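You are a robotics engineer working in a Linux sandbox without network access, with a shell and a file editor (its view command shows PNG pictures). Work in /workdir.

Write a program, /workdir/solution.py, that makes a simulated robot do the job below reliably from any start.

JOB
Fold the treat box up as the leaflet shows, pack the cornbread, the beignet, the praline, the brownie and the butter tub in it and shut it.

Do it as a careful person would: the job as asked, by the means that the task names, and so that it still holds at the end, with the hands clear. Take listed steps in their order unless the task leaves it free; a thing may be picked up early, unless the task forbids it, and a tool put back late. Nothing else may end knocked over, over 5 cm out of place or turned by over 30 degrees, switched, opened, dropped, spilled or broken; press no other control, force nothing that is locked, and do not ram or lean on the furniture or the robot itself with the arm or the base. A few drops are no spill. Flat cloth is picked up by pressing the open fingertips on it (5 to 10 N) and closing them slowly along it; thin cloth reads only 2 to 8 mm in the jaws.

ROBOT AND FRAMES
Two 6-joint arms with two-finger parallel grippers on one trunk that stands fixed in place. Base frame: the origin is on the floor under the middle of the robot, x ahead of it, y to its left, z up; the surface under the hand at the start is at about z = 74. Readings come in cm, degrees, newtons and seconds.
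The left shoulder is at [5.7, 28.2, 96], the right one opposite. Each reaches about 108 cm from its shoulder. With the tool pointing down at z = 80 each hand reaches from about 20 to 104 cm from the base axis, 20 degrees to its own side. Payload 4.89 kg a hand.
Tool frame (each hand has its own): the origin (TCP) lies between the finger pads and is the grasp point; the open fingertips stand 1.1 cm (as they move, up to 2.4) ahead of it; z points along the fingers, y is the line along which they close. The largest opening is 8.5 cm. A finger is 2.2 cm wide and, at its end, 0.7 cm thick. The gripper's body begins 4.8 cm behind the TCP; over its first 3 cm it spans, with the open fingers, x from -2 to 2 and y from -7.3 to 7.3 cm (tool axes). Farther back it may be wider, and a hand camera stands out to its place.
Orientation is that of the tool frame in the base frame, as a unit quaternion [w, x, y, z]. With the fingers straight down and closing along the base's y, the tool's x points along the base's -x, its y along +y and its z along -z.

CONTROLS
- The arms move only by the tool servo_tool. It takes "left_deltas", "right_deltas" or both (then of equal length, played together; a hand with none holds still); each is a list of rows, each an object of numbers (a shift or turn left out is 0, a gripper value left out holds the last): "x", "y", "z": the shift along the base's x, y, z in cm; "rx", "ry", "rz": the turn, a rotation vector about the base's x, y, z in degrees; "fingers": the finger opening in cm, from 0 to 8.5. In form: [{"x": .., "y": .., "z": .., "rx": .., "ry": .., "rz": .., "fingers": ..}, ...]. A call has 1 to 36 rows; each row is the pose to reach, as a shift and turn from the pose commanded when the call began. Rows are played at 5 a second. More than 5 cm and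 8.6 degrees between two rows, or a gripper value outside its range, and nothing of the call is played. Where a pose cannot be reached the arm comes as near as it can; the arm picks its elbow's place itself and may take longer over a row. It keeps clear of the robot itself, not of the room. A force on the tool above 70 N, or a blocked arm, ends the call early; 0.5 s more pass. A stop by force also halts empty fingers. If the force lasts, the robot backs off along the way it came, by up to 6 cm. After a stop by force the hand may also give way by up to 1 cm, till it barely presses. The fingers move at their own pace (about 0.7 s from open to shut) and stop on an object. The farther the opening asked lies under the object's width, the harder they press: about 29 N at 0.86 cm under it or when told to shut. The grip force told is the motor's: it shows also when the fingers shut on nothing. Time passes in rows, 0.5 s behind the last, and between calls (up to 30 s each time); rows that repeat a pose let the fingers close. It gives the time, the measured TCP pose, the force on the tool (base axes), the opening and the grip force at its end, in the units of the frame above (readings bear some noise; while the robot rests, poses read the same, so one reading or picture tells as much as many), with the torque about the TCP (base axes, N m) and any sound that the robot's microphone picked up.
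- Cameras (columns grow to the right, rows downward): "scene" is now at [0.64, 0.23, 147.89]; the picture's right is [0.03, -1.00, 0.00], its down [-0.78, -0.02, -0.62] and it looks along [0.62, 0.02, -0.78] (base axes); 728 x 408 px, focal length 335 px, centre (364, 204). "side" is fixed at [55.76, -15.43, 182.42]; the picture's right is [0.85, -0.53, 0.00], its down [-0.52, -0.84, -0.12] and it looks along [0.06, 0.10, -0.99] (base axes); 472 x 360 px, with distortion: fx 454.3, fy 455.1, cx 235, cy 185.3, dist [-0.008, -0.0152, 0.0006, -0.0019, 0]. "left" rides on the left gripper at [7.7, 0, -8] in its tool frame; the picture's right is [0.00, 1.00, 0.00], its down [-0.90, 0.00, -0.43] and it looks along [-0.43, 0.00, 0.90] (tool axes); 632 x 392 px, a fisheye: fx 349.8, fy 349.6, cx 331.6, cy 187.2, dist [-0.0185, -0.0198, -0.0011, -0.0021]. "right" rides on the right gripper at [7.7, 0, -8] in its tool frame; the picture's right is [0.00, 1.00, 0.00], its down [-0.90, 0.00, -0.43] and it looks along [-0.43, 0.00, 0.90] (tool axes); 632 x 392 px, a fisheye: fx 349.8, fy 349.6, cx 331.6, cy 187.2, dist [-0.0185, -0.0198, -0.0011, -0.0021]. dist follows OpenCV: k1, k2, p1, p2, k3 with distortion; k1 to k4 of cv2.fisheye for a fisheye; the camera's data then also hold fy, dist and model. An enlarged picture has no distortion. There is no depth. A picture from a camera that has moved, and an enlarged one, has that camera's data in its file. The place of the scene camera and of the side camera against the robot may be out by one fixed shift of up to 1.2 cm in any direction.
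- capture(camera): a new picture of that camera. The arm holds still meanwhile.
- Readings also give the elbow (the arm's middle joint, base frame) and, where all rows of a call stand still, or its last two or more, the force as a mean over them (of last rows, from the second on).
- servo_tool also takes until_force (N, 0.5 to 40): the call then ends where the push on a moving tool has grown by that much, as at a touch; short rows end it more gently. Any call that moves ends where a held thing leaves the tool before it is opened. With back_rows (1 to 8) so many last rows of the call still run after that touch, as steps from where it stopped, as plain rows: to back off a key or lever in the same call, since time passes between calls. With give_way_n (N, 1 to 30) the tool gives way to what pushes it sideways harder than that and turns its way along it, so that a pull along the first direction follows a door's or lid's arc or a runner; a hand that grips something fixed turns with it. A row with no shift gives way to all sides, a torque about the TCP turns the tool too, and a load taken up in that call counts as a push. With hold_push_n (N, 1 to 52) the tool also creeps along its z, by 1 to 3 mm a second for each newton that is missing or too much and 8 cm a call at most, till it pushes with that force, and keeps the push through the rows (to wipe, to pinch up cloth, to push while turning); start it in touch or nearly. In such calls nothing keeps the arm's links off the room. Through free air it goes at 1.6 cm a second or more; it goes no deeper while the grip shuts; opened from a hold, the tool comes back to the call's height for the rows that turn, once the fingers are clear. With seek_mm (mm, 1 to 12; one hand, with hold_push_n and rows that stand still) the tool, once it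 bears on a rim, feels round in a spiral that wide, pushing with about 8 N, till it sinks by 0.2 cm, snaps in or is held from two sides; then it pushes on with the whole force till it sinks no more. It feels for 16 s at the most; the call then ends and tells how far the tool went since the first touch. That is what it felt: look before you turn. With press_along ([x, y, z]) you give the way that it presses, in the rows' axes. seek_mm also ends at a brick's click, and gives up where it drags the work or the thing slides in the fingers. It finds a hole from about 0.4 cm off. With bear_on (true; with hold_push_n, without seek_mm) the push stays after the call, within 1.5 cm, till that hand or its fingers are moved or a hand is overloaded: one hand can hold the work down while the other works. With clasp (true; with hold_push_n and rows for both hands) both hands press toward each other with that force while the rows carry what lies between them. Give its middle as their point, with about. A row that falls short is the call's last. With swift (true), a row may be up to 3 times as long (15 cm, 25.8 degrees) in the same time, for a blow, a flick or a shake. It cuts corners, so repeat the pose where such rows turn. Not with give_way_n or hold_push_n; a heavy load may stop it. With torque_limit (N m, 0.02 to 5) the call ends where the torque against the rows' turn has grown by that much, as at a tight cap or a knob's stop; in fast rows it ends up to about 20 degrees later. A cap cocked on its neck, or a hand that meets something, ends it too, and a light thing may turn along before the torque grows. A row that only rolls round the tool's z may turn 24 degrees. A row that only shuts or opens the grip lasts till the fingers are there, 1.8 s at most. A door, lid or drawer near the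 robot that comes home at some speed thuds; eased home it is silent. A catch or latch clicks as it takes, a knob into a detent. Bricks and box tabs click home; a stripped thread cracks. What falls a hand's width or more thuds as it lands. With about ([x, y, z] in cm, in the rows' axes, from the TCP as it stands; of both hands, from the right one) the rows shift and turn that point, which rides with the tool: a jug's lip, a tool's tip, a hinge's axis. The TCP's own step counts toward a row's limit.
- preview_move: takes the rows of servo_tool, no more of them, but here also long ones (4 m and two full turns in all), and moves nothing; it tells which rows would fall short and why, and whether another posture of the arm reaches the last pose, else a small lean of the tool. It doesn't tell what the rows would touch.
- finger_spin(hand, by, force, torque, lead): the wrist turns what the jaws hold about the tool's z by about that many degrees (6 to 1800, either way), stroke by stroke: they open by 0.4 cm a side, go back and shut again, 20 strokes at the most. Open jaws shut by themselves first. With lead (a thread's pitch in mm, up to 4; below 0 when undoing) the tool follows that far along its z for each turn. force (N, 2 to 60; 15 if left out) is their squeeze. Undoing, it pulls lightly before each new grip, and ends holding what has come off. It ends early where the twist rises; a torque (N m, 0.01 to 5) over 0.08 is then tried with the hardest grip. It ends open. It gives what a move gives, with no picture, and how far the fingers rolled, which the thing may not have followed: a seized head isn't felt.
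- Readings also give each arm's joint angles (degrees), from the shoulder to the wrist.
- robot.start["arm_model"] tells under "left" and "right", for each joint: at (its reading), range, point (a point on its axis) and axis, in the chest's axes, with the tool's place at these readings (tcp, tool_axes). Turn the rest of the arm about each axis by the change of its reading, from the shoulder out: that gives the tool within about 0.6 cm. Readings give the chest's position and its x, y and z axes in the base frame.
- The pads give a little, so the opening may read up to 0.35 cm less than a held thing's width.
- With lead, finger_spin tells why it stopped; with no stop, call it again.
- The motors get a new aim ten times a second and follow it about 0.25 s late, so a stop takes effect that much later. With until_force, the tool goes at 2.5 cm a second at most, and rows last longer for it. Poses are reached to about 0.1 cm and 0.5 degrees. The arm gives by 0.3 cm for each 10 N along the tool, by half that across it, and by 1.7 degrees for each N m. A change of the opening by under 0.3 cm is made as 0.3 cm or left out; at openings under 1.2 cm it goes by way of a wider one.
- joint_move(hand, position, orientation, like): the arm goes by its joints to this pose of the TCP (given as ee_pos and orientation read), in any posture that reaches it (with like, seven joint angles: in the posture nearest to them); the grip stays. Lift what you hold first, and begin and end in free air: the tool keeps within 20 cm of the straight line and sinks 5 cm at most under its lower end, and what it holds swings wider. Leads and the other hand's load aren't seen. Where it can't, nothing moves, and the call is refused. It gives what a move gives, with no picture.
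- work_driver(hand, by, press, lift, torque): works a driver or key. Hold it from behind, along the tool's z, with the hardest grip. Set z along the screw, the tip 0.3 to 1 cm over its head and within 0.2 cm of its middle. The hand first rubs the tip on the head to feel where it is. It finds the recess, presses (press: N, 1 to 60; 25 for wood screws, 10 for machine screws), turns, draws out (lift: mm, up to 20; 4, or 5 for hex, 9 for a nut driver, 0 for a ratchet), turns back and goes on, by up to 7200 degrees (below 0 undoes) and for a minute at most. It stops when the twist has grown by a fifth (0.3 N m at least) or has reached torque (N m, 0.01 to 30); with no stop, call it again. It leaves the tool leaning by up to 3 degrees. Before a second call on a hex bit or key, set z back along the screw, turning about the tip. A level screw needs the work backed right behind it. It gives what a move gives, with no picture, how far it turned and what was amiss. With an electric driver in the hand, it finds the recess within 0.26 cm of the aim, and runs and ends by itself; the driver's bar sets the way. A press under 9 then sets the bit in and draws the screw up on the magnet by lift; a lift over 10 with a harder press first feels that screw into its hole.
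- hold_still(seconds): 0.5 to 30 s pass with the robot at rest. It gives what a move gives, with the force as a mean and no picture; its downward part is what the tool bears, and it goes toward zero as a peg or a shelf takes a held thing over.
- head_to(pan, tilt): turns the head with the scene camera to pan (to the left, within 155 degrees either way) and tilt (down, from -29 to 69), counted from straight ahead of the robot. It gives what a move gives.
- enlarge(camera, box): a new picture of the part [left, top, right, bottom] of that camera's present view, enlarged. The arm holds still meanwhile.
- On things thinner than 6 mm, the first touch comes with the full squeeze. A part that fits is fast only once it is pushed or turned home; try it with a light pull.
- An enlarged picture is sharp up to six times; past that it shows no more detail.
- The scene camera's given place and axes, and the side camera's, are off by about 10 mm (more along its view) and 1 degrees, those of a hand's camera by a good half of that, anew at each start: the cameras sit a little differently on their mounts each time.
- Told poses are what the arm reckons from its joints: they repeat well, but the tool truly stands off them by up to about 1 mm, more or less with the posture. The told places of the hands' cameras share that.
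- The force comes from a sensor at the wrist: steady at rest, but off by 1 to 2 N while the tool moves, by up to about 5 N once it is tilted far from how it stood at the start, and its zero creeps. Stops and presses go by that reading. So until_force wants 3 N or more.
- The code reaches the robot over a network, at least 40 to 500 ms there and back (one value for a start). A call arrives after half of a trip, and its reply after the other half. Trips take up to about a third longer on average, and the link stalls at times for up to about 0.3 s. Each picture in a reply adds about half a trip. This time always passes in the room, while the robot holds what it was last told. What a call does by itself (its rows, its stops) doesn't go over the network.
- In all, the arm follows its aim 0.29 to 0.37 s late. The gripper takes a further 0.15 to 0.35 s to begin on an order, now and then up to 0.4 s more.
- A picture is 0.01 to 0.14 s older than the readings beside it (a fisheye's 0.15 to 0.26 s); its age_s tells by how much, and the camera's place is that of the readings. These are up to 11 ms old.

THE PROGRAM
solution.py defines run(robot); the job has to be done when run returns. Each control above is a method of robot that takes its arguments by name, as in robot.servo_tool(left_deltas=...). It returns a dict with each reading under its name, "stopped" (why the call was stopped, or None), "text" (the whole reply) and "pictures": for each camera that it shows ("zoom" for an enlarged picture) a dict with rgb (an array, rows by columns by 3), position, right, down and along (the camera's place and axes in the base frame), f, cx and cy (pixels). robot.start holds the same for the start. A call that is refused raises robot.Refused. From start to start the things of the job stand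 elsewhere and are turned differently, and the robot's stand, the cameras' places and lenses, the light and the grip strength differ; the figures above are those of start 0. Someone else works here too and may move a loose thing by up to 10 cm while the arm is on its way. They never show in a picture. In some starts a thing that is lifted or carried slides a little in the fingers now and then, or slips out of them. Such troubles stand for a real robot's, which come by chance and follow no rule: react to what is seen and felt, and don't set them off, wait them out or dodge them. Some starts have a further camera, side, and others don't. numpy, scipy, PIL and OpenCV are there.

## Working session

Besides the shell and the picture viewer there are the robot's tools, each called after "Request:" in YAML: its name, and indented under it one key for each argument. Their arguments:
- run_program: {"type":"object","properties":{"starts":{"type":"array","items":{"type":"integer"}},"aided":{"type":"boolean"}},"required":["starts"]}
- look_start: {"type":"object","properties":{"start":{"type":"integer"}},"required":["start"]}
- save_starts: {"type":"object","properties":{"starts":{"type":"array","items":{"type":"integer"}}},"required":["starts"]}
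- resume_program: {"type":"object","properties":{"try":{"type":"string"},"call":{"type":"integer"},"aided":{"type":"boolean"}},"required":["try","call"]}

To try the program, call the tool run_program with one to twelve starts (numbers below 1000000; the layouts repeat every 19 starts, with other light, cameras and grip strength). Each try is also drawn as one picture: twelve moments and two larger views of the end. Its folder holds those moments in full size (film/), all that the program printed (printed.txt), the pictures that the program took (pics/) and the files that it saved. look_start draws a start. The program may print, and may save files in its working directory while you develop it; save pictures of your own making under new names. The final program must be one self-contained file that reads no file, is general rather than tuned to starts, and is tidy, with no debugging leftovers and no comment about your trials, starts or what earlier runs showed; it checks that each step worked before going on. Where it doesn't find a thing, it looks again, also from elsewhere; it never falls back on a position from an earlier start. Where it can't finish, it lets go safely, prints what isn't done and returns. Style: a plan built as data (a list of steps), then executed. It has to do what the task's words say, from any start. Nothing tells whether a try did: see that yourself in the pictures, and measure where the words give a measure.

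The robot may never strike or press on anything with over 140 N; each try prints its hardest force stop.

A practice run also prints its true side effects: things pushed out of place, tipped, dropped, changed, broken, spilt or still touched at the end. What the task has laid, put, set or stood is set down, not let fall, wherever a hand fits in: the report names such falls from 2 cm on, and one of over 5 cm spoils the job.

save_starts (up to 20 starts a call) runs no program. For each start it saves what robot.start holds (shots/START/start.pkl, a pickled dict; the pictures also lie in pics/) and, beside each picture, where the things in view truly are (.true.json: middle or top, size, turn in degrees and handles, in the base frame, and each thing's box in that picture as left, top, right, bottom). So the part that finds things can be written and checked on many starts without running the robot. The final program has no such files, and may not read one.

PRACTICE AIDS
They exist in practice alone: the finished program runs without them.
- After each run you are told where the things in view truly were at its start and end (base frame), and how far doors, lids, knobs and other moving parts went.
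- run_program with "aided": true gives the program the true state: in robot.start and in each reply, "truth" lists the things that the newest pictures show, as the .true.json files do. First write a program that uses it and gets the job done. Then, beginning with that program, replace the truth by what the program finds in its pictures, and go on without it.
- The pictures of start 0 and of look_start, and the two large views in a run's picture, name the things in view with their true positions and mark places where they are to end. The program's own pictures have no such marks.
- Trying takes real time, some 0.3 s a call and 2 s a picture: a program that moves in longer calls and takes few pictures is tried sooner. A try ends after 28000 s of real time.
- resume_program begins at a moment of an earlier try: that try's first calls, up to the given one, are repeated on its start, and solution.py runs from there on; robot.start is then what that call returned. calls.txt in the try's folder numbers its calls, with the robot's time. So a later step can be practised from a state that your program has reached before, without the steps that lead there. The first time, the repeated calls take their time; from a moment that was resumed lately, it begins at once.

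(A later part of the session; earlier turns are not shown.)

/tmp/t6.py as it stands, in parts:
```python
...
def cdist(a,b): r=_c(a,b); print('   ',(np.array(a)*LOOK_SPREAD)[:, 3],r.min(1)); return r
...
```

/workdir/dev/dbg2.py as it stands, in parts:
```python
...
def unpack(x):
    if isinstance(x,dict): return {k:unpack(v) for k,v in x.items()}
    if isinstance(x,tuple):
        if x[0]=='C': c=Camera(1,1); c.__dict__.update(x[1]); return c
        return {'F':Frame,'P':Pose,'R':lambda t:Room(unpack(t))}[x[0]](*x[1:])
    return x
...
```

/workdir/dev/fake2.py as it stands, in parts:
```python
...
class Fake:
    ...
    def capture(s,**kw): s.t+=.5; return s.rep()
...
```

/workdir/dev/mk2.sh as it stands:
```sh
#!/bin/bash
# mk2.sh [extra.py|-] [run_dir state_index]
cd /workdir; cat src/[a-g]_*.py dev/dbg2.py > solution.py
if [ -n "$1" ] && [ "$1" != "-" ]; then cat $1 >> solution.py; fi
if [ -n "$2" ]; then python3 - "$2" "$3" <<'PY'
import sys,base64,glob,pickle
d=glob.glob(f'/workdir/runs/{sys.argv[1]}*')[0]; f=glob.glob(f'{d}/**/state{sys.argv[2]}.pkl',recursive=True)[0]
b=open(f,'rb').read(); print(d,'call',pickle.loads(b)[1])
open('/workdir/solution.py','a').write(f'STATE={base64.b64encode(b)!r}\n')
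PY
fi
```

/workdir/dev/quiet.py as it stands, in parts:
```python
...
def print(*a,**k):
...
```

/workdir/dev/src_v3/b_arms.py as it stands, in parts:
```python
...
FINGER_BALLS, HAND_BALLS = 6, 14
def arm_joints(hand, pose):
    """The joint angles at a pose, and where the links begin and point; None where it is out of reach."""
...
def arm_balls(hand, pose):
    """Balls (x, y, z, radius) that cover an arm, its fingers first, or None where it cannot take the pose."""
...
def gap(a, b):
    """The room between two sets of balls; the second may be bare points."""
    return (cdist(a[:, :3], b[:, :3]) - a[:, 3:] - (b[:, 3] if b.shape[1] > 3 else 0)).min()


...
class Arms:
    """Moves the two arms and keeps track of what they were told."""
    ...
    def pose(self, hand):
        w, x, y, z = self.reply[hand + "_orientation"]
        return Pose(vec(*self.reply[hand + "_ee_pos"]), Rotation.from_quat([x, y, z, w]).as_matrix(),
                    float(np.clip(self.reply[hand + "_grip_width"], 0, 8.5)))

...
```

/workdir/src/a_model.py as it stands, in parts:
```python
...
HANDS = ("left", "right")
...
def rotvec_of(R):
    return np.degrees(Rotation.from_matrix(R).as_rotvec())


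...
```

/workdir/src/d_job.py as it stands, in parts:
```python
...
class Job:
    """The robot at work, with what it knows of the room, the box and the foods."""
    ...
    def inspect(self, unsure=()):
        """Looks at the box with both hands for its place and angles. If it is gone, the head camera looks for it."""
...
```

Request:
run_program:
  starts: [191,193,194,195,196,199,201]

```text
start 191: the program ran to its end; ended at 870 s after 386 calls; force stops 0; side effects: none; picture: runs/096_start191/film.png
truly, at the start (base frame, cm): treat box middle [37.8, -20.0, 74.1], turned -152.0 degrees; cornbread middle [26.5, 19.6, 75.9], turned -82.0 degrees; treat box inside top [37.9, -20.1, 74.2], turned -152.0 degrees; beignet middle [27.7, 3.7, 76.0], turned -83.0 degrees; praline middle [35.0, 16.2, 75.7], turned -66.0 degrees; brownie middle [27.1, 11.6, 75.8], turned -92.0 degrees; butter tub middle [35.6, 8.2, 75.9], turned -86.0 degrees; box leaflet middle [52.8, 21.7, 87.3], turned -88.0 degrees; treat box left lid wing middle [56.5, -33.1, 74.1], turned to 0.0 degrees (shut 90.0, open 0.0); treat box left back ear middle [52.5, -23.6, 74.1], turned to 0.0 degrees (shut 90.0, open 0.0); treat box lid flap middle [51.6, -45.9, 74.1], turned to -0.0 degrees (shut 90.0, open 0.0); treat box lid middle [47.2, -37.6, 74.1], turned to 0.0 degrees (shut 90.0, open 0.0); treat box back wall middle [42.6, -28.9, 74.1], turned to 0.0 degrees (shut 90.0, open 0.0); treat box left side middle [47.8, -14.7, 74.1], turned to -0.0 degrees (shut 90.0, open 0.0); teal cutting board middle [31.1, 11.9, 74.4], turned -86.0 degrees; treat box right lid wing middle [38.2, -42.8, 74.1], turned to 0.0 degrees (shut 90.0, open 0.0)
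truly, at the end (base frame, cm): treat box middle [37.1, -14.0, 74.1], turned -170.0 degrees; cornbread middle [26.5, 19.6, 75.9], turned -82.0 degrees; treat box inside top [37.1, -14.1, 74.2], turned -170.0 degrees; beignet middle [27.7, 3.7, 76.0], turned -83.0 degrees; praline middle [35.0, 16.2, 75.7], turned -66.0 degrees; brownie middle [27.1, 11.6, 75.8], turned -92.0 degrees; butter tub middle [35.6, 8.2, 75.9], turned -86.0 degrees; treat box left lid wing middle [48.4, -32.7, 76.2], turned to 99.2 degrees (shut 90.0, open 0.0); treat box right lid wing middle [30.6, -35.8, 75.1], turned to 29.2 degrees (shut 90.0, open 0.0); treat box lid middle [40.5, -33.7, 74.1], turned to 0.0 degrees (shut 90.0, open 0.0); treat box lid flap middle [42.1, -42.9, 74.1], turned to 0.2 degrees (shut 90.0, open 0.0); treat box right back ear middle [32.7, -22.1, 76.7], turned to 89.6 degrees (shut 90.0, open 0.0); treat box left back ear middle [43.9, -20.2, 76.7], turned to 89.0 degrees (shut 90.0, open 0.0); treat box back wall middle [38.8, -24.0, 74.1], turned to -0.0 degrees (shut 90.0, open 0.0); treat box right side middle [28.7, -15.5, 76.8], turned to 91.2 degrees (shut 90.0, open 0.0); treat box left side middle [45.5, -12.6, 76.8], turned to 91.3 degrees (shut 90.0, open 0.0)
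truly, parts that move: treat box left lid wing turns from 90 (shut) to 0 (open) degrees: 0 at the start, 0 to 168.4 on the way, 99.2 at the end; treat box left back ear turns from 90 (shut) to 0 (open) degrees: 0 at the start, -62.5 to 151.4 on the way, 89 at the end; treat box lid flap turns from 90 (shut) to 0 (open) degrees: -0 at the start, -0 to 0.2 on the way, 0.2 at the end; treat box lid turns from 90 (shut) to 0 (open) degrees: 0 at the start, -0.1 to 0.1 on the way, 0 at the end; treat box back wall turns from 90 (shut) to 0 (open) degrees: 0 at the start, -0.4 to 0.2 on the way, -0 at the end; treat box left side turns from 90 (shut) to 0 (open) degrees: -0 at the start, -0 to 158.5 on the way, 91.3 at the end; treat box right lid wing turns from 90 (shut) to 0 (open) degrees: 0 at the start, 0 to 59.1 on the way, 29.2 at the end; treat box right back ear turns from 90 (shut) to 0 (open) degrees: 0 at the start, -55.7 to 152.4 on the way, 89.6 at the end
find the table, the cutting board and the blank
slide the blank to where both hands reach it
fold up the far side
fold up the near side
fold in the near back ear
fold in the far back ear
fold in the near front ear
fold in the far front ear
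fold up the front wall
roll the inner wall over the ears
press the tabs home
slide the tray up to the cutting board
fold up the far wing
fold up the near wing
  a move ended early (out of reach)
  a move ended early (out of reach)
  a move ended early (out of reach)
  a move ended early (out of reach)
  a move ended early (out of reach)
  a move ended early (out of reach)
  the box has moved
  a move ended early (out of reach)
  a move ended early (out of reach)
  a move ended early (out of reach)
Not done: fold up the near wing; fold up the flap; lift the lid off the table; fold up the back wall; pack the cornbread; pack the beignet; pack the praline; pack the brownie; pack the butter tub; shut the lid; take the hands clear

start 193: the program ran to its end; ended at 1206 s after 570 calls; force stops 0; side effects: none; picture: runs/096_start193/film.png
truly, at the start (base frame, cm): treat box middle [39.3, -21.7, 74.1], turned 175.0 degrees; cornbread middle [27.9, 25.5, 75.9], turned -90.0 degrees; treat box inside top [39.3, -21.8, 74.2], turned 175.0 degrees; beignet middle [26.6, 9.5, 76.0], turned -91.0 degrees; praline middle [35.7, 20.9, 75.7], turned -74.0 degrees; brownie middle [27.3, 17.5, 75.8], turned -100.0 degrees; butter tub middle [35.1, 12.9, 75.9], turned -94.0 degrees; box leaflet middle [51.9, 20.5, 87.3], turned -90.0 degrees; treat box left front ear middle [51.5, -12.7, 74.1], turned to -0.0 degrees (shut 90.0, open 0.0); door lever middle [67.2, 66.1, 102.1], turned to -0.0 degrees (shut 0.0, open 40.0); treat box left side middle [50.6, -22.8, 74.1], turned to -0.0 degrees (shut 90.0, open 0.0); treat box left back ear middle [49.6, -32.9, 74.1], turned to 0.0 degrees (shut 90.0, open 0.0); treat box front wall middle [40.3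, -11.6, 74.1], turned to -0.0 degrees (shut 90.0, open 0.0); treat box wall top middle [40.6, -8.7, 74.1], turned to -0.0 degrees (shut 90.0, open 0.0); treat box inner wall middle [40.9, -5.8, 74.1], turned to -0.0 degrees (shut 90.0, open 0.0); teal cutting board middle [31.3, 17.2, 74.4], turned -94.0 degrees
truly, at the end (base frame, cm): treat box middle [33.2, -12.5, 74.1], turned -159.0 degrees; cornbread middle [37.7, -15.5, 75.3], turned -71.0 degrees; treat box inside top [33.2, -12.6, 74.2], turned -159.0 degrees; beignet middle [31.5, -17.8, 75.4], turned -159.0 degrees; praline middle [28.3, -12.5, 75.1], turned -69.0 degrees; brownie middle [37.3, -9.2, 75.2], turned -159.0 degrees; butter tub middle [32.9, -10.9, 75.3], turned -112.0 degrees; box leaflet middle [51.9, 20.5, 87.3], turned -90.0 degrees; treat box back wall middle [35.8, -19.6, 76.8], turned to 87.8 degrees (shut 90.0, open 0.0); treat box left back ear middle [41.0, -17.3, 76.7], turned to 89.6 degrees (shut 90.0, open 0.0); treat box right back ear middle [30.4, -21.3, 76.8], turned to 89.5 degrees (shut 90.0, open 0.0); treat box lid middle [33.4, -13.1, 79.5], turned to 92.3 degrees (shut 90.0, open 0.0); treat box left lid wing middle [40.7, -9.9, 77.4], turned to 98.8 degrees (shut 90.0, open 0.0); teal cutting board middle [31.3, 17.2, 74.4], turned -94.0 degrees; treat box right lid wing middle [25.8, -15.5, 77.4], turned to 97.9 degrees (shut 90.0, open 0.0); treat box left side middle [41.2, -9.5, 76.8], turned to 91.2 degrees (shut 90.0, open 0.0)
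truly, parts that move: treat box left front ear turns from 90 (shut) to 0 (open) degrees: -0 at the start, -64.1 to 149.8 on the way, 89.6 at the end; door lever turns from 0 (shut) to 40 (open) degrees: -0 at the start, -0 to -0 on the way, -0 at the end; treat box left side turns from 90 (shut) to 0 (open) degrees: -0 at the start, -0 to 159 on the way, 91.2 at the end; treat box left back ear turns from 90 (shut) to 0 (open) degrees: 0 at the start, -64.1 to 151 on the way, 89.6 at the end; treat box front wall turns from 90 (shut) to 0 (open) degrees: -0 at the start, -0.1 to 90.4 on the way, 89.5 at the end; treat box wall top turns from 90 (shut) to 0 (open) degrees: -0 at the start, -0 to 102.7 on the way, 87.5 at the end; treat box inner wall turns from 90 (shut) to 0 (open) degrees: -0 at the start, -0 to 107.2 on the way, 91.7 at the end; treat box left lid wing turns from 90 (shut) to 0 (open) degrees: 0 at the start, 0 to 168.8 on the way, 98.8 at the end
find the table, the cutting board and the blank
slide the blank to where both hands reach it
fold up the far side
fold up the near side
fold in the near back ear
fold in the far back ear
fold in the near front ear
fold in the far front ear
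fold up the front wall
roll the inner wall over the ears
press the tabs home
slide the tray up to the cutting board
fold up the far wing
fold up the near wing
fold up the flap
lift the lid off the table
fold up the back wall
pack the cornbread
pack the beignet
pack the praline
pack the brownie
pack the butter tub
shut the lid
take the hands clear
The box is folded, packed and shut.

start 194: the program ran to its end; ended at 1172 s after 559 calls; force stops 0; side effects: none; picture: runs/096_start194/film.png
truly, at the start (base frame, cm): treat box middle [46.2, -26.1, 74.1], turned 169.0 degrees; cornbread middle [31.0, 19.3, 75.9], turned -86.0 degrees; treat box inside top [46.1, -26.2, 74.2], turned 169.0 degrees; beignet middle [30.9, 3.3, 76.0], turned -87.0 degrees; praline middle [39.1, 15.2, 75.7], turned -70.0 degrees; brownie middle [30.9, 11.3, 75.8], turned -96.0 degrees; butter tub middle [39.1, 7.2, 75.9], turned -90.0 degrees; box leaflet middle [56.6, 14.4, 87.3], turned -89.0 degrees; treat box left side middle [57.2, -28.4, 74.1], turned to -0.0 degrees (shut 90.0, open 0.0); treat box left front ear middle [59.2, -18.4, 74.1], turned to -0.0 degrees (shut 90.0, open 0.0); treat box front wall middle [48.2, -16.2, 74.1], turned to -0.0 degrees (shut 90.0, open 0.0); treat box left back ear middle [55.2, -38.3, 74.1], turned to 0.0 degrees (shut 90.0, open 0.0); treat box wall top middle [48.7, -13.3, 74.1], turned to -0.0 degrees (shut 90.0, open 0.0); door lever middle [72.2, 61.1, 102.1], turned to -0.0 degrees (shut 0.0, open 40.0); treat box back wall middle [44.1, -36.1, 74.1], turned to -0.0 degrees (shut 90.0, open 0.0); treat box inner wall middle [49.3, -10.4, 74.1], turned to -0.0 degrees (shut 90.0, open 0.0)
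truly, at the end (base frame, cm): treat box middle [38.1, -18.5, 74.1], turned -161.0 degrees; cornbread middle [42.7, -22.0, 75.3], turned -161.0 degrees; treat box inside top [38.1, -18.7, 74.2], turned -161.0 degrees; beignet middle [36.2, -23.7, 75.4], turned -70.0 degrees; praline middle [33.1, -18.3, 75.1], turned -71.0 degrees; brownie middle [42.1, -15.2, 75.2], turned -160.0 degrees; butter tub middle [37.7, -16.8, 75.3], turned -119.0 degrees; treat box back wall middle [40.6, -25.7, 76.8], turned to 87.8 degrees (shut 90.0, open 0.0); treat box lid middle [38.3, -19.1, 79.4], turned to 92.8 degrees (shut 90.0, open 0.0); treat box right back ear middle [35.1, -27.3, 76.7], turned to 89.5 degrees (shut 90.0, open 0.0); treat box left back ear middle [45.8, -23.5, 76.7], turned to 89.6 degrees (shut 90.0, open 0.0); box leaflet middle [56.6, 14.4, 87.3], turned -89.0 degrees; treat box right lid wing middle [30.6, -21.4, 77.3], turned to 97.6 degrees (shut 90.0, open 0.0); treat box left lid wing middle [45.6, -16.1, 77.3], turned to 99.3 degrees (shut 90.0, open 0.0); treat box right side middle [30.0, -21.4, 76.8], turned to 90.7 degrees (shut 90.0, open 0.0); treat box left side middle [46.1, -15.7, 76.8], turned to 91.2 degrees (shut 90.0, open 0.0)
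truly, parts that move: treat box left side turns from 90 (shut) to 0 (open) degrees: -0 at the start, -0 to 158.7 on the way, 91.2 at the end; treat box left front ear turns from 90 (shut) to 0 (open) degrees: -0 at the start, -63.3 to 158.7 on the way, 89.6 at the end; treat box front wall turns from 90 (shut) to 0 (open) degrees: -0 at the start, -0.2 to 90.5 on the way, 89.5 at the end; treat box left back ear turns from 90 (shut) to 0 (open) degrees: 0 at the start, -63.2 to 152.8 on the way, 89.6 at the end; treat box wall top turns from 90 (shut) to 0 (open) degrees: -0 at the start, -0.2 to 102.9 on the way, 88.2 at the end; door lever turns from 0 (shut) to 40 (open) degrees: -0 at the start, -0 to -0 on the way, -0 at the end; treat box back wall turns from 90 (shut) to 0 (open) degrees: -0 at the start, -0.3 to 90.5 on the way, 87.8 at the end; treat box inner wall turns from 90 (shut) to 0 (open) degrees: -0 at the start, -0 to 105.9 on the way, 91 at the end
find the table, the cutting board and the blank
slide the blank to where both hands reach it
fold up the far side
fold up the near side
fold in the near back ear
fold in the far back ear
fold in the near front ear
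fold in the far front ear
fold up the front wall
roll the inner wall over the ears
press the tabs home
slide the tray up to the cutting board
fold up the far wing
fold up the near wing
fold up the flap
lift the lid off the table
fold up the back wall
pack the cornbread
pack the beignet
pack the praline
pack the brownie
pack the butter tub
shut the lid
take the hands clear
The box is folded, packed and shut.

start 195: the program ran to its end; ended at 1174 s after 536 calls; force stops 0; side effects: none; picture: runs/096_start195/film.png
truly, at the start (base frame, cm): treat box middle [68.9, -23.1, 74.1], turned 178.0 degrees; cornbread middle [57.0, 21.4, 75.9], turned -86.0 degrees; treat box inside top [68.9, -23.2, 74.2], turned 178.0 degrees; beignet middle [57.0, 5.4, 76.0], turned -87.0 degrees; praline middle [65.2, 17.3, 75.7], turned -70.0 degrees; brownie middle [57.0, 13.4, 75.8], turned -96.0 degrees; butter tub middle [65.2, 9.3, 75.9], turned -90.0 degrees; treat box front wall middle [69.3, -12.9, 74.1], turned to -0.0 degrees (shut 90.0, open 0.0); treat box wall top middle [69.4, -10.0, 74.1], turned to -0.0 degrees (shut 90.0, open 0.0); treat box right side middle [57.6, -22.6, 74.1], turned to -0.0 degrees (shut 90.0, open 0.0); treat box left side middle [80.2, -23.5, 74.1], turned to -0.0 degrees (shut 90.0, open 0.0); treat box back wall middle [68.5, -33.3, 74.1], turned to -0.0 degrees (shut 90.0, open 0.0); treat box right front ear middle [58.0, -12.5, 74.1], turned to -0.0 degrees (shut 90.0, open 0.0); treat box inner wall middle [69.5, -7.1, 74.1], turned to -0.0 degrees (shut 90.0, open 0.0); treat box left front ear middle [80.5, -13.4, 74.1], turned to -0.0 degrees (shut 90.0, open 0.0); treat box right back ear middle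 [57.2, -32.7, 74.1], turned to 0.0 degrees (shut 90.0, open 0.0)
truly, at the end (base frame, cm): treat box middle [67.5, -10.7, 74.1], turned 179.0 degrees; cornbread middle [70.7, -15.4, 75.3], turned -87.0 degrees; treat box inside top [67.5, -10.8, 74.2], turned 179.0 degrees; beignet middle [64.2, -15.1, 75.4], turned -90.0 degrees; praline middle [62.9, -8.8, 75.1], turned -90.0 degrees; brownie middle [72.3, -8.9, 75.2], turned -90.0 degrees; butter tub middle [67.5, -8.9, 75.3], turned -105.0 degrees; treat box right back ear middle [61.7, -17.9, 76.8], turned to 89.5 degrees (shut 90.0, open 0.0); treat box right lid wing middle [59.5, -10.8, 77.4], turned to 97.2 degrees (shut 90.0, open 0.0); treat box right side middle [58.9, -10.6, 76.8], turned to 89.8 degrees (shut 90.0, open 0.0); treat box back wall middle [67.4, -18.2, 76.8], turned to 87.8 degrees (shut 90.0, open 0.0); teal cutting board middle [61.0, 13.4, 74.4], turned -90.0 degrees; treat box lid middle [67.5, -11.2, 79.5], turned to 92.4 degrees (shut 90.0, open 0.0)
truly, parts that move: treat box front wall turns from 90 (shut) to 0 (open) degrees: -0 at the start, -0.1 to 90.5 on the way, 89.5 at the end; treat box wall top turns from 90 (shut) to 0 (open) degrees: -0 at the start, -0 to 102.5 on the way, 87.8 at the end; treat box right side turns from 90 (shut) to 0 (open) degrees: -0 at the start, -0 to 155.6 on the way, 89.8 at the end; treat box left side turns from 90 (shut) to 0 (open) degrees: -0 at the start, -0 to 158.5 on the way, 91.2 at the end; treat box back wall turns from 90 (shut) to 0 (open) degrees: -0 at the start, -0.9 to 90.5 on the way, 87.8 at the end; treat box right front ear turns from 90 (shut) to 0 (open) degrees: -0 at the start, -51.8 to 153.1 on the way, 89.6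 at the end; treat box inner wall turns from 90 (shut) to 0 (open) degrees: -0 at the start, -0 to 106 on the way, 91.4 at the end; treat box left front ear turns from 90 (shut) to 0 (open) degrees: -0 at the start, -62.6 to 151.4 on the way, 89.6 at the end
find the table, the cutting board and the blank
slide the blank to where both hands reach it
fold up the far side
fold up the near side
fold in the near back ear
fold in the far back ear
fold in the near front ear
fold in the far front ear
fold up the front wall
roll the inner wall over the ears
press the tabs home
slide the tray up to the cutting board
fold up the far wing
fold up the near wing
fold up the flap
lift the lid off the table
fold up the back wall
pack the cornbread
pack the beignet
pack the praline
pack the brownie
pack the butter tub
shut the lid
take the hands clear
The box is folded, packed and shut.

start 196: the program ran to its end; ended at 1176 s after 563 calls; force stops 0; side effects: none; picture: runs/096_start196/film.png
truly, at the start (base frame, cm): treat box middle [37.9, -25.4, 74.1], turned -162.0 degrees; cornbread middle [32.2, 21.2, 75.9], turned -84.0 degrees; treat box inside top [37.9, -25.5, 74.2], turned -162.0 degrees; beignet middle [32.6, 5.2, 76.0], turned -85.0 degrees; praline middle [40.5, 17.4, 75.7], turned -68.0 degrees; brownie middle [32.4, 13.2, 75.8], turned -94.0 degrees; butter tub middle [40.7, 9.4, 75.9], turned -88.0 degrees; box leaflet middle [57.6, 15.7, 87.3], turned -91.0 degrees; treat box left back ear middle [51.8, -31.5, 74.1], turned to 0.0 degrees (shut 90.0, open 0.0); door lever middle [72.2, 61.1, 102.1], turned to -0.0 degrees (shut 0.0, open 40.0); treat box left side middle [48.6, -21.9, 74.1], turned to -0.0 degrees (shut 90.0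, open 0.0); treat box left lid wing middle [54.1, -41.5, 74.1], turned to 0.0 degrees (shut 90.0, open 0.0); treat box left front ear middle [45.4, -12.2, 74.1], turned to -0.0 degrees (shut 90.0, open 0.0); treat box back wall middle [41.1, -35.1, 74.1], turned to -0.0 degrees (shut 90.0, open 0.0); treat box lid middle [44.2, -44.4, 74.1], turned to 0.0 degrees (shut 90.0, open 0.0); teal cutting board middle [36.4, 13.3, 74.4], turned -88.0 degrees
truly, at the end (base frame, cm): treat box middle [38.3, -16.5, 74.1], turned -161.0 degrees; cornbread middle [43.0, -19.5, 75.3], turned -162.0 degrees; treat box inside top [38.3, -16.7, 74.2], turned -161.0 degrees; beignet middle [36.9, -21.8, 75.4], turned -71.0 degrees; praline middle [33.2, -16.3, 75.1], turned -71.0 degrees; brownie middle [42.5, -13.2, 75.2], turned -161.0 degrees; butter tub middle [38.0, -14.8, 75.3], turned -113.0 degrees; treat box back wall middle [40.8, -23.7, 76.8], turned to 87.8 degrees (shut 90.0, open 0.0); treat box right back ear middle [35.4, -25.3, 76.7], turned to 89.6 degrees (shut 90.0, open 0.0); treat box lid middle [38.5, -17.1, 79.5], turned to 92.4 degrees (shut 90.0, open 0.0); treat box left back ear middle [46.1, -21.5, 76.8], turned to 89.5 degrees (shut 90.0, open 0.0); box leaflet middle [57.6, 15.7, 87.3], turned -91.0 degrees; treat box right lid wing middle [30.9, -19.4, 77.4], turned to 97.5 degrees (shut 90.0, open 0.0); treat box right side middle [30.2, -19.4, 76.8], turned to 91.1 degrees (shut 90.0, open 0.0); treat box left lid wing middle [45.9, -14.1, 77.4], turned to 98.2 degrees (shut 90.0, open 0.0); treat box left side middle [46.4, -13.7, 76.8], turned to 90.3 degrees (shut 90.0, open 0.0)
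truly, parts that move: treat box left back ear turns from 90 (shut) to 0 (open) degrees: 0 at the start, -60.3 to 153.7 on the way, 89.5 at the end; door lever turns from 0 (shut) to 40 (open) degrees: -0 at the start, -0 to -0 on the way, -0 at the end; treat box left side turns from 90 (shut) to 0 (open) degrees: -0 at the start, -0 to 158 on the way, 90.3 at the end; treat box left lid wing turns from 90 (shut) to 0 (open) degrees: 0 at the start, 0 to 167.5 on the way, 98.2 at the end; treat box left front ear turns from 90 (shut) to 0 (open) degrees: -0 at the start, -60.4 to 160.2 on the way, 89.6 at the end; treat box back wall turns from 90 (shut) to 0 (open) degrees: -0 at the start, -0.6 to 90.4 on the way, 87.8 at the end; treat box lid turns from 90 (shut) to 0 (open) degrees: 0 at the start, -0.1 to 92.6 on the way, 92.4 at the end; treat box lid flap turns from 90 (shut) to 0 (open) degrees: 0 at the start, 0 to 109.5 on the way, 87.5 at the end
find the table, the cutting board and the blank
slide the blank to where both hands reach it
fold up the far side
fold up the near side
fold in the near back ear
fold in the far back ear
fold in the near front ear
fold in the far front ear
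fold up the front wall
roll the inner wall over the ears
press the tabs home
slide the tray up to the cutting board
fold up the far wing
fold up the near wing
fold up the flap
lift the lid off the table
fold up the back wall
pack the cornbread
pack the beignet
pack the praline
pack the brownie
pack the butter tub
shut the lid
take the hands clear
The box is folded, packed and shut.

start 199: the program ran to its end; ended at 1285 s after 586 calls; force stops 0; side effects: none; picture: runs/096_start199/film.png
truly, at the start (base frame, cm): treat box middle [50.1, -17.3, 74.1], turned 165.0 degrees; cornbread middle [32.6, 32.5, 75.9], turned -87.0 degrees; treat box inside top [50.0, -17.4, 74.2], turned 165.0 degrees; beignet middle [32.5, 16.5, 76.0], turned -88.0 degrees; praline middle [40.8, 28.4, 75.7], turned -71.0 degrees; brownie middle [32.6, 24.5, 75.8], turned -97.0 degrees; butter tub middle [40.7, 20.4, 75.9], turned -91.0 degrees; box leaflet middle [56.8, 26.6, 87.3], turned -89.0 degrees; treat box inner wall middle [54.3, -1.9, 74.1], turned to -0.0 degrees (shut 90.0, open 0.0); treat box wall top middle [53.6, -4.7, 74.1], turned to -0.0 degrees (shut 90.0, open 0.0); treat box front wall middle [52.8, -7.5, 74.1], turned to -0.0 degrees (shut 90.0, open 0.0); treat box left front ear middle [63.6, -10.6, 74.1], turned to -0.0 degrees (shut 90.0, open 0.0); treat box right front ear middle [41.9, -4.5, 74.1], turned to -0.0 degrees (shut 90.0, open 0.0); treat box left side middle [61.0, -20.4, 74.1], turned to -0.0 degrees (shut 90.0, open 0.0); treat box right side middle [39.2, -14.3, 74.1], turned to -0.0 degrees (shut 90.0, open 0.0); door lever middle [72.2, 71.1, 102.1], turned to -0.0 degrees (shut 0.0, open 40.0)
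truly, at the end (base frame, cm): treat box middle [41.7, -3.8, 74.1], turned 179.0 degrees; cornbread middle [45.0, -8.3, 75.3], turned -91.0 degrees; treat box inside top [41.7, -3.9, 74.2], turned 179.0 degrees; beignet middle [38.4, -8.4, 75.4], turned -91.0 degrees; praline middle [36.7, -2.0, 75.1], turned -91.0 degrees; brownie middle [46.5, -2.2, 75.2], turned -91.0 degrees; butter tub middle [41.5, -2.1, 75.3], turned -111.0 degrees; box leaflet middle [56.8, 26.6, 87.3], turned -89.0 degrees; teal cutting board middle [36.6, 24.4, 74.4], turned -91.0 degrees; treat box back wall middle [41.6, -11.4, 76.8], turned to 87.8 degrees (shut 90.0, open 0.0); treat box left back ear middle [47.3, -11.1, 76.7], turned to 89.6 degrees (shut 90.0, open 0.0); treat box right back ear middle [35.9, -11.0, 76.8], turned to 89.5 degrees (shut 90.0, open 0.0); treat box lid middle [41.7, -4.4, 79.5], turned to 92.2 degrees (shut 90.0, open 0.0); treat box wall top middle [41.8, 3.5, 79.5], turned to 87.9 degrees (shut 90.0, open 0.0); treat box left lid wing middle [49.6, -4.1, 77.4], turned to 99.1 degrees (shut 90.0, open 0.0); treat box front wall middle [41.8, 3.7, 76.8], turned to 89.5 degrees (shut 90.0, open 0.0)
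truly, parts that move: treat box inner wall turns from 90 (shut) to 0 (open) degrees: -0 at the start, -0 to 105.4 on the way, 91.3 at the end; treat box wall top turns from 90 (shut) to 0 (open) degrees: -0 at the start, -0 to 102.6 on the way, 87.9 at the end; treat box front wall turns from 90 (shut) to 0 (open) degrees: -0 at the start, -0.1 to 90.5 on the way, 89.5 at the end; treat box left front ear turns from 90 (shut) to 0 (open) degrees: -0 at the start, -63.1 to 150.8 on the way, 89.6 at the end; treat box right front ear turns from 90 (shut) to 0 (open) degrees: -0 at the start, -63.6 to 159.9 on the way, 89.6 at the end; treat box left side turns from 90 (shut) to 0 (open) degrees: -0 at the start, -0 to 158.7 on the way, 91 at the end; treat box right side turns from 90 (shut) to 0 (open) degrees: -0 at the start, -0 to 158.8 on the way, 90.2 at the end; door lever turns from 0 (shut) to 40 (open) degrees: -0 at the start, -0 to -0 on the way, -0 at the end
find the table, the cutting board and the blank
slide the blank to where both hands reach it
fold up the far side
fold up the near side
fold in the near back ear
fold in the far back ear
fold in the near front ear
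fold in the far front ear
fold up the front wall
roll the inner wall over the ears
press the tabs home
slide the tray up to the cutting board
fold up the far wing
fold up the near wing
fold up the flap
lift the lid off the table
fold up the back wall
pack the cornbread
pack the beignet
pack the praline
pack the brownie
pack the butter tub
shut the lid
take the hands clear
The box is folded, packed and shut.

start 201: the program ran to its end; ended at 1230 s after 566 calls; force stops 0; side effects: none; picture: runs/096_start201/film.png
truly, at the start (base frame, cm): treat box middle [40.0, -21.5, 74.1], turned -169.0 degrees; cornbread middle [26.7, 19.7, 75.9], turned -85.0 degrees; treat box inside top [40.1, -21.6, 74.2], turned -169.0 degrees; beignet middle [27.1, 3.7, 76.0], turned -86.0 degrees; praline middle [35.0, 15.8, 75.7], turned -69.0 degrees; brownie middle [26.9, 11.7, 75.8], turned -95.0 degrees; butter tub middle [35.2, 7.8, 75.9], turned -89.0 degrees; box leaflet middle [51.6, 20.0, 87.3], turned -89.0 degrees; teal cutting board middle [30.9, 11.7, 74.4], turned -89.0 degrees; treat box left back ear middle [53.1, -29.1, 74.1], turned to 0.0 degrees (shut 90.0, open 0.0); treat box left side middle [51.1, -19.2, 74.1], turned to -0.0 degrees (shut 90.0, open 0.0); treat box left lid wing middle [54.2, -39.3, 74.1], turned to 0.0 degrees (shut 90.0, open 0.0); treat box left front ear middle [49.1, -9.3, 74.1], turned to -0.0 degrees (shut 90.0, open 0.0); treat box inner wall middle [36.9, -5.8, 74.1], turned to -0.0 degrees (shut 90.0, open 0.0); treat box back wall middle [42.0, -31.4, 74.1], turned to -0.0 degrees (shut 90.0, open 0.0); treat box wall top middle [37.5, -8.6, 74.1], turned to -0.0 degrees (shut 90.0, open 0.0)
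truly, at the end (base frame, cm): treat box middle [36.6, -13.6, 74.1], turned -170.0 degrees; cornbread middle [40.6, -17.4, 75.3], turned -79.0 degrees; treat box inside top [36.6, -13.7, 74.2], turned -170.0 degrees; beignet middle [34.3, -18.8, 75.4], turned -79.0 degrees; praline middle [31.3, -12.8, 75.1], turned -79.0 degrees; brownie middle [40.8, -11.0, 75.2], turned -79.0 degrees; butter tub middle [35.9, -12.0, 75.3], turned -124.0 degrees; box leaflet middle [51.6, 20.0, 87.3], turned -89.0 degrees; treat box back wall middle [38.0, -21.0, 76.8], turned to 87.8 degrees (shut 90.0, open 0.0); treat box left back ear middle [43.5, -19.7, 76.8], turned to 89.5 degrees (shut 90.0, open 0.0); treat box right back ear middle [32.4, -21.7, 76.7], turned to 89.6 degrees (shut 90.0, open 0.0); treat box lid middle [36.7, -14.1, 79.5], turned to 92.1 degrees (shut 90.0, open 0.0); treat box left lid wing middle [44.5, -12.3, 77.4], turned to 97.5 degrees (shut 90.0, open 0.0); treat box right lid wing middle [28.8, -15.2, 77.4], turned to 97.2 degrees (shut 90.0, open 0.0); treat box left side middle [45.1, -12.0, 76.8], turned to 90.1 degrees (shut 90.0, open 0.0); treat box right side middle [28.2, -15.1, 76.8], turned to 91.1 degrees (shut 90.0, open 0.0)
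truly, parts that move: treat box left back ear turns from 90 (shut) to 0 (open) degrees: 0 at the start, -59.6 to 155.3 on the way, 89.5 at the end; treat box left side turns from 90 (shut) to 0 (open) degrees: -0 at the start, -0 to 157.7 on the way, 90.1 at the end; treat box left lid wing turns from 90 (shut) to 0 (open) degrees: 0 at the start, 0 to 166.4 on the way, 97.5 at the end; treat box left front ear turns from 90 (shut) to 0 (open) degrees: -0 at the start, -59.7 to 152.5 on the way, 89.6 at the end; treat box inner wall turns from 90 (shut) to 0 (open) degrees: -0 at the start, -0 to 105.7 on the way, 91.3 at the end; treat box back wall turns from 90 (shut) to 0 (open) degrees: -0 at the start, -1.2 to 90.5 on the way, 87.8 at the end; treat box wall top turns from 90 (shut) to 0 (open) degrees: -0 at the start, -0.6 to 103 on the way, 87.9 at the end; treat box lid turns from 90 (shut) to 0 (open) degrees: 0 at the start, -0.2 to 92.1 on the way, 92.1 at the end
find the table, the cutting board and the blank
slide the blank to where both hands reach it
fold up the far side
fold up the near side
fold in the near back ear
fold in the far back ear
fold in the near front ear
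fold in the far front ear
fold up the front wall
roll the inner wall over the ears
press the tabs home
slide the tray up to the cutting board
fold up the far wing
fold up the near wing
fold up the flap
lift the lid off the table
fold up the back wall
pack the cornbread
pack the beignet
pack the praline
pack the brownie
pack the butter tub
shut the lid
take the hands clear
The box is folded, packed and shut.
```

```bash
cd /workdir; awk '$1>=280{printf "%s:%s:%s ", $1,$2,substr($4,1,2)}' runs/096_start191/calls.txt; echo; ls runs/096_start191/pics | grep png | tail -24 | tr '\n' ' '
```

```text
280:668.3:ho 281:668.5:ca 282:668.9:ca 283:678.2:se 284:680.0:se 285:683.5:se 286:685.4:se 287:687.1:se 288:687.3:ca 289:687.7:ca 290:689.7:se 291:692.0:se 292:693.6:se 293:695.3:se 294:697.2:se 295:698.7:se 296:700.2:se 297:701.7:se 298:703.1:se 299:706.4:se 300:708.9:se 301:710.8:se 302:712.3:se 303:713.8:se 304:715.2:se 305:717.5:se 306:719.0:se 307:721.0:se 308:722.2:se 309:724.0:se 310:726.0:se 311:727.2:se 312:729.1:se 313:731.4:se 314:734.9:se 315:736.8:se 316:738.5:se 317:738.7:ca 318:739.1:ca 319:741.1:se 320:743.4:se 321:745.0:se 322:746.7:se 323:748.6:se 324:750.1:se 325:751.5:se 326:753.0:se 327:754.5:se 328:757.7:se 329:760.2:se 330:762.1:se 331:763.6:se 332:765.0:se 333:766.5:se 334:768.0:se 335:770.4:se 336:771.9:se 337:773.9:se 338:775.1:se 339:776.9:se 340:778.9:se 341:780.1:se 342:782.0:se 343:784.3:se 344:787.8:se 345:789.7:se 346:791.4:se 347:791.6:ca 348:792.0:ca 349:794.0:se 350:796.1:se 351:804.3:se 352:806.6:se 353:807.8:ho 354:808.0:ca 355:808.4:ca 356:817.9:se 357:819.8:se 358:823.2:se 359:825.2:se 360:826.9:se 361:827.1:ca 362:827.5:ca 363:829.5:se 364:831.8:se 365:833.4:se 366:835.1:se 367:836.9:se 368:838.4:se 369:839.8:se 370:841.3:se 371:842.8:se 372:846.0:se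 373:848.5:se 374:850.4:se 375:851.9:se 376:853.4:se 377:854.9:se 378:856.3:se 379:858.6:se 380:860.1:se 381:862.1:se 382:863.3:se 383:865.0:se 384:867.1:se 385:868.3:se 386:870.2:se 
253_left.png 254_right.png 275_left.png 276_right.png 284_left.png 285_right.png 288_left.png 289_right.png 296_left.png 297_right.png 302_left.png 303_right.png 325_left.png 326_right.png 332_left.png 333_right.png 363_left.png 364_right.png 394_left.png 395_right.png 401_left.png 402_right.png 409_left.png 410_right.png 
```

```bash
cd /workdir; cat > solution.py <<'E'
def run(robot):
    print(robot.start["text"])
    robot.capture(camera="scene")
E
```

```text
(no output)
```

Request:
resume_program:
  try: "096_start191"
  call: 307

```text
start 191: the program ran to its end; ended at 722 s after 1 calls; force stops 0; side effects: none; picture: runs/097_start191/film.png
truly, at the start (base frame, cm): treat box middle [37.8, -20.0, 74.1], turned -152.0 degrees; cornbread middle [26.5, 19.6, 75.9], turned -82.0 degrees; treat box inside top [37.9, -20.1, 74.2], turned -152.0 degrees; beignet middle [27.7, 3.7, 76.0], turned -83.0 degrees; praline middle [35.0, 16.2, 75.7], turned -66.0 degrees; brownie middle [27.1, 11.6, 75.8], turned -92.0 degrees; butter tub middle [35.6, 8.2, 75.9], turned -86.0 degrees; box leaflet middle [52.8, 21.7, 87.3], turned -88.0 degrees; treat box left lid wing middle [56.5, -33.1, 74.1], turned to 0.0 degrees (shut 90.0, open 0.0); treat box left back ear middle [52.5, -23.6, 74.1], turned to 0.0 degrees (shut 90.0, open 0.0); treat box lid flap middle [51.6, -45.9, 74.1], turned to -0.0 degrees (shut 90.0, open 0.0); treat box lid middle [47.2, -37.6, 74.1], turned to 0.0 degrees (shut 90.0, open 0.0); treat box back wall middle [42.6,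 -28.9, 74.1], turned to 0.0 degrees (shut 90.0, open 0.0); treat box left side middle [47.8, -14.7, 74.1], turned to -0.0 degrees (shut 90.0, open 0.0); teal cutting board middle [31.1, 11.9, 74.4], turned -86.0 degrees; treat box right lid wing middle [38.2, -42.8, 74.1], turned to 0.0 degrees (shut 90.0, open 0.0)
truly, at the end (base frame, cm): treat box middle [36.8, -14.1, 74.1], turned -170.0 degrees; cornbread middle [26.5, 19.6, 75.9], turned -82.0 degrees; treat box inside top [36.8, -14.2, 74.2], turned -170.0 degrees; beignet middle [27.7, 3.7, 76.0], turned -83.0 degrees; praline middle [35.0, 16.2, 75.7], turned -66.0 degrees; brownie middle [27.1, 11.6, 75.8], turned -92.0 degrees; butter tub middle [35.6, 8.2, 75.9], turned -86.0 degrees; treat box left lid wing middle [48.1, -32.7, 76.2], turned to 99.2 degrees (shut 90.0, open 0.0); treat box lid middle [40.2, -33.7, 74.1], turned to 0.0 degrees (shut 90.0, open 0.0); treat box lid flap middle [41.8, -43.0, 74.1], turned to 0.2 degrees (shut 90.0, open 0.0); treat box right lid wing middle [30.3, -35.8, 75.0], turned to 26.0 degrees (shut 90.0, open 0.0); treat box back wall middle [38.5, -24.1, 74.1], turned to -0.1 degrees (shut 90.0, open 0.0); treat box left back ear middle [43.6, -20.2, 76.7], turned to 89.1 degrees (shut 90.0, open 0.0); treat box right back ear middle [32.5, -22.2, 76.7], turned to 89.7 degrees (shut 90.0, open 0.0); treat box left side middle [45.2, -12.6, 76.8], turned to 91.3 degrees (shut 90.0, open 0.0); treat box right side middle [28.4, -15.5, 76.8], turned to 91.3 degrees (shut 90.0, open 0.0)
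truly, parts that move: treat box left lid wing turns from 90 (shut) to 0 (open) degrees: 0 at the start, 0 to 168.4 on the way, 99.2 at the end; treat box left back ear turns from 90 (shut) to 0 (open) degrees: 0 at the start, -62.5 to 151.4 on the way, 89.1 at the end; treat box lid flap turns from 90 (shut) to 0 (open) degrees: -0 at the start, -0 to 0.2 on the way, 0.2 at the end; treat box lid turns from 90 (shut) to 0 (open) degrees: 0 at the start, -0.1 to 0.1 on the way, 0 at the end; treat box back wall turns from 90 (shut) to 0 (open) degrees: 0 at the start, -0.4 to 0.2 on the way, -0.1 at the end; treat box left side turns from 90 (shut) to 0 (open) degrees: -0 at the start, -0 to 158.5 on the way, 91.3 at the end; treat box right lid wing turns from 90 (shut) to 0 (open) degrees: 0 at the start, 0 to 57.9 on the way, 26 at the end; treat box right back ear turns from 90 (shut) to 0 (open) degrees: 0 at the start, -55.7 to 152.4 on the way, 89.7 at the end
t: 721.0
left_ee_pos: [29.89, -35.18, 92.3]
left_orientation: [-0.112, -0.089, 0.99, -0.013]
left_wrist_force: [0.0, -0.6, -0.1]
left_wrist_torque: [0.11, 0.04, -0.01]
left_grip_width: 0.0
left_finger_force: 18.8
left_joint angles: [59.5, 48.7, 0.0, 52.2, 96.6, 77.8, 69.3]
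left_elbow: [21.58, 14.1, 123.99]
right_ee_pos: [43.48, -36.31, 84.11]
right_orientation: [0.02, 0.973, 0.09, -0.214]
right_wrist_force: [-2.2, 0.8, -0.8]
right_wrist_torque: [-0.11, -0.23, 0.09]
right_grip_width: 2.31
right_finger_force: 0.1
right_joint angles: [-7.1, 12.2, 0.0, 122.2, 110.7, 97.4, 163.9]
right_elbow: [14.99, -42.4, 137.51]
left joints allow a turn about the tool's z of: [240.0, -100.0]
right joints allow a turn about the tool's z of: [10.0, -340.0]
chest position: [-0.01, 0.01, 96.02]
chest axes: [[1.0, 0.0, 0.0], [0.0, 1.0, 0.0], [0.0, 0.0, 1.0]]
head pan, tilt: [-15.4, 64.5]
```

```bash
cd /workdir; cat src/a_model.py src/b_arms.py > solution.py; cat >> solution.py <<'E'
def run(robot):
    np.set_printoptions(precision=2, suppress=True)
    t=robot.start["text"]; print([l for l in t.splitlines() if 'reach' in l or 'joint angles' in l or 'ee_pos' in l or 'orient' in l])
    arms=Arms(robot); L,R=arms.pose('left'),arms.pose('right')
    def model(L):
        a,b=arm_balls('left',L),arm_balls('right',R)
        d=cdist(a[:,:3],b[:,:3])-a[:,3:]-b[:,3]; i,j=np.unravel_index(d.argmin(),d.shape)
        return round(d.min(),2),int(i)-HAND_BALLS,int(j)-HAND_BALLS,arm_joints('left',L)[0].round(0)
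    for d in [(0,0,0),(1,0,0),(2,0,0),(3,0,0),(-1,0,0),(-2,0,0),(-3,0,0),(0,0,2),(0,0,-2),(0,2,0),(0,-2,0)]:
        r=robot.preview_move(left_deltas=[dict(zip('xyz',map(float,d)))])
        print(d,model(L._replace(p=L.p+d)),[l[:200] for l in r['text'].splitlines() if 'row' in l or 'reach' in l])
E
```

```text
(no output)
```

Request:
resume_program:
  try: "096_start191"
  call: 305

```text
start 191: the program ran to its end; ended at 720 s after 11 calls; force stops 0; side effects: treat box lid is still touched; treat box right dust is still touched; picture: runs/098_start191/film.png
truly, at the start (base frame, cm): treat box middle [37.8, -20.0, 74.1], turned -152.0 degrees; cornbread middle [26.5, 19.6, 75.9], turned -82.0 degrees; treat box inside top [37.9, -20.1, 74.2], turned -152.0 degrees; beignet middle [27.7, 3.7, 76.0], turned -83.0 degrees; praline middle [35.0, 16.2, 75.7], turned -66.0 degrees; brownie middle [27.1, 11.6, 75.8], turned -92.0 degrees; butter tub middle [35.6, 8.2, 75.9], turned -86.0 degrees; box leaflet middle [52.8, 21.7, 87.3], turned -88.0 degrees; treat box left lid wing middle [56.5, -33.1, 74.1], turned to 0.0 degrees (shut 90.0, open 0.0); treat box left back ear middle [52.5, -23.6, 74.1], turned to 0.0 degrees (shut 90.0, open 0.0); treat box lid flap middle [51.6, -45.9, 74.1], turned to -0.0 degrees (shut 90.0, open 0.0); treat box lid middle [47.2, -37.6, 74.1], turned to 0.0 degrees (shut 90.0, open 0.0); treat box back wall middle [42.6, -28.9, 74.1], turned to 0.0 degrees (shut 90.0, open 0.0); treat box left side middle [47.8, -14.7, 74.1], turned to -0.0 degrees (shut 90.0, open 0.0); teal cutting board middle [31.1, 11.9, 74.4], turned -86.0 degrees; treat box right lid wing middle [38.2, -42.8, 74.1], turned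 to 0.0 degrees (shut 90.0, open 0.0)
truly, at the end (base frame, cm): treat box middle [36.8, -14.0, 74.1], turned -170.0 degrees; cornbread middle [26.5, 19.6, 75.9], turned -82.0 degrees; treat box inside top [36.9, -14.2, 74.2], turned -170.0 degrees; beignet middle [27.7, 3.7, 76.0], turned -83.0 degrees; praline middle [35.0, 16.2, 75.7], turned -66.0 degrees; brownie middle [27.1, 11.6, 75.8], turned -92.0 degrees; butter tub middle [35.6, 8.2, 75.9], turned -86.0 degrees; treat box right lid wing middle [31.1, -35.7, 75.9], turned to 58.0 degrees (shut 90.0, open 0.0); treat box lid middle [40.3, -33.7, 74.1], turned to 0.0 degrees (shut 90.0, open 0.0); treat box left lid wing middle [48.1, -32.7, 76.2], turned to 99.2 degrees (shut 90.0, open 0.0); treat box lid flap middle [41.9, -43.0, 74.1], turned to 0.2 degrees (shut 90.0, open 0.0); treat box back wall middle [38.6, -24.1, 74.1], turned to -0.1 degrees (shut 90.0, open 0.0); treat box right back ear middle [32.5, -22.1, 76.7], turned to 89.7 degrees (shut 90.0, open 0.0); treat box left back ear middle [43.7, -20.2, 76.7], turned to 89.1 degrees (shut 90.0, open 0.0); treat box right side middle [28.4, -15.5, 76.8], turned to 91.3 degrees (shut 90.0, open 0.0); treat box left side middle [45.2, -12.6, 76.8], turned to 91.3 degrees (shut 90.0, open 0.0)
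truly, parts that move: treat box left lid wing turns from 90 (shut) to 0 (open) degrees: 0 at the start, 0 to 168.4 on the way, 99.2 at the end; treat box left back ear turns from 90 (shut) to 0 (open) degrees: 0 at the start, -62.5 to 151.4 on the way, 89.1 at the end; treat box lid flap turns from 90 (shut) to 0 (open) degrees: -0 at the start, -0 to 0.2 on the way, 0.2 at the end; treat box lid turns from 90 (shut) to 0 (open) degrees: 0 at the start, -0.1 to 0.1 on the way, 0 at the end; treat box back wall turns from 90 (shut) to 0 (open) degrees: 0 at the start, -0.4 to 0.2 on the way, -0.1 at the end; treat box left side turns from 90 (shut) to 0 (open) degrees: -0 at the start, -0 to 158.5 on the way, 91.3 at the end; treat box right lid wing turns from 90 (shut) to 0 (open) degrees: 0 at the start, 0 to 58 on the way, 58 at the end; treat box right back ear turns from 90 (shut) to 0 (open) degrees: 0 at the start, -55.7 to 152.4 on the way, 89.7 at the end
: [28.88, -35.44, 79.9]', 'left_orientation: [-0.113, -0.088, 0.99, -0.012]', 'left_joint angles: [60.2, 54.8, 0.0, 59.8, 110.4, 77.7, 70.0]', 'left hand out of reach, approached as far as the arm can: row 7 (row 7: the arm would meet the other arm; short by 0.3 cm and 0.0 degrees)', 'right_ee_pos: [43.75, -36.29, 76.76]', 'right_orientation: [0.019, 0.973, 0.089, -0.212]', 'right_joint angles: [-7.2, 21.6, 0.0, 125.1, 123.1, 97.2, 163.9]']
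(0, 0, 0) (np.float64(-1.54), 34, 28, array([ 60.,  55.,  60., 110.,  78.,  70.])) ['every row is in reach']
(1, 0, 0) (np.float64(-2.49), 34, 28, array([ 60.,  55.,  59., 110.,  78.,  69.])) ['left hand would fall short: row 1 (row 1: the arm would meet the other arm; short by 1.0 cm and 0.0 degrees; no clear posture reaches the last pose from here; it does with the tool turned by [-14.0, -']
(2, 0, 0) (np.float64(-3.43), 34, 28, array([ 59.,  56.,  58., 109.,  78.,  69.])) ['left hand would fall short: row 1 (row 1: the arm would meet the other arm; short by 2.0 cm and 0.0 degrees; no clear posture reaches the last pose from here; it does with the tool turned by [-14.0, -']
(3, 0, 0) (np.float64(-4.35), 34, 28, array([ 58.,  56.,  57., 108.,  78.,  68.])) ['left hand would fall short: row 1 (row 1: the arm would meet the other arm; short by 3.0 cm and 0.0 degrees; no clear posture reaches the last pose from here; it does with the tool turned by [3.0, -15']
(-1, 0, 0) (np.float64(-0.58), 35, 29, array([ 61.,  54.,  61., 111.,  78.,  71.])) ['every row is in reach']
(-2, 0, 0) (np.float64(0.36), 35, 29, array([ 61.,  54.,  62., 112.,  78.,  71.])) ['every row is in reach']
(-3, 0, 0) (np.float64(1.31), 35, 29, array([ 62.,  53.,  63., 112.,  78.,  72.])) ['every row is in reach']
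(0, 0, 2) (np.float64(-1.29), 34, 29, array([ 60.,  53.,  59., 108.,  78.,  70.])) ['every row is in reach']
(0, 0, -2) (np.float64(-1.98), 35, 29, array([ 60.,  56.,  60., 112.,  78.,  70.])) ['left hand would fall short: row 1 (row 1: the arm would meet the other arm; short by 1.9 cm and 0.0 degrees; no clear posture reaches the last pose from here; it does with the tool turned by [-14.0, -']
(0, 2, 0) (np.float64(-1.58), 35, 29, array([ 60.,  52.,  65., 113.,  78.,  69.])) ['every row is in reach']
(0, -2, 0) (np.float64(-1.93), 34, 28, array([ 61.,  58.,  54., 108.,  78.,  71.])) ['left hand would fall short: row 1 (row 1: the arm would meet the other arm; short by 1.5 cm and 0.0 degrees; another posture of the arm reaches the last pose)']
```

```bash
cd /workdir; cat > dev/x9.py <<'E'
def run(robot):
    job=Job(robot); first,_,d,told,_=pickle.loads(base64.b64decode(STATE)); job.__dict__.update(unpack(d)); arms=job.arms
    def g(L,R): return round(gap(arm_balls('left',L),arm_balls('right',R)),2)
    L,R=arms.told['left'],arms.told['right']; print('gap',g(L,R))
    def rows(hand,ps): t=arms.told[hand]; return [dict(zip(("x","y","z","rx","ry","rz"),map(float,np.r_[p.p-t.p,rotvec_of(p.R@t.R.T)]))) for p in ps]
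    def pv(l,r): return [x[:170] for x in robot.preview_move(left_deltas=rows('left',l),right_deltas=rows('right',r))['text'].splitlines() if 'reach' in x or 'short' in x]
    for dx in (4,-4): print(dx,pv([L._replace(p=L.p+dx*X)],[R._replace(p=R.p+dx*X)]))
    def play(rows_,**k):
        l,r=rows_['left'],rows_['right']
        print([(g(a,b),g(a,b0),g(a0,b)) for a,b,a0,b0 in list(zip(l,r,[L]+l,[R]+r))[:4]]); print(pv(l[:30],r[:30])); raise Trouble
    old=arms.play; arms.play=play
    try: job.inspect()
    except Trouble: pass
    arms.play=old
    for dx in (4,-4):
        try: arms.play({h:[arms.told[h]._replace(p=arms.told[h].p+dx*X)] for h in HANDS}); print(dx,'ok')
        except Trouble: print(dx,[x[:200] for x in arms.reply['text'].splitlines() if 'reach' in x])
E
dev/mk2.sh dev/x9.py 081_start39 13
```

```text
/workdir/runs/081_start39 call 279
```

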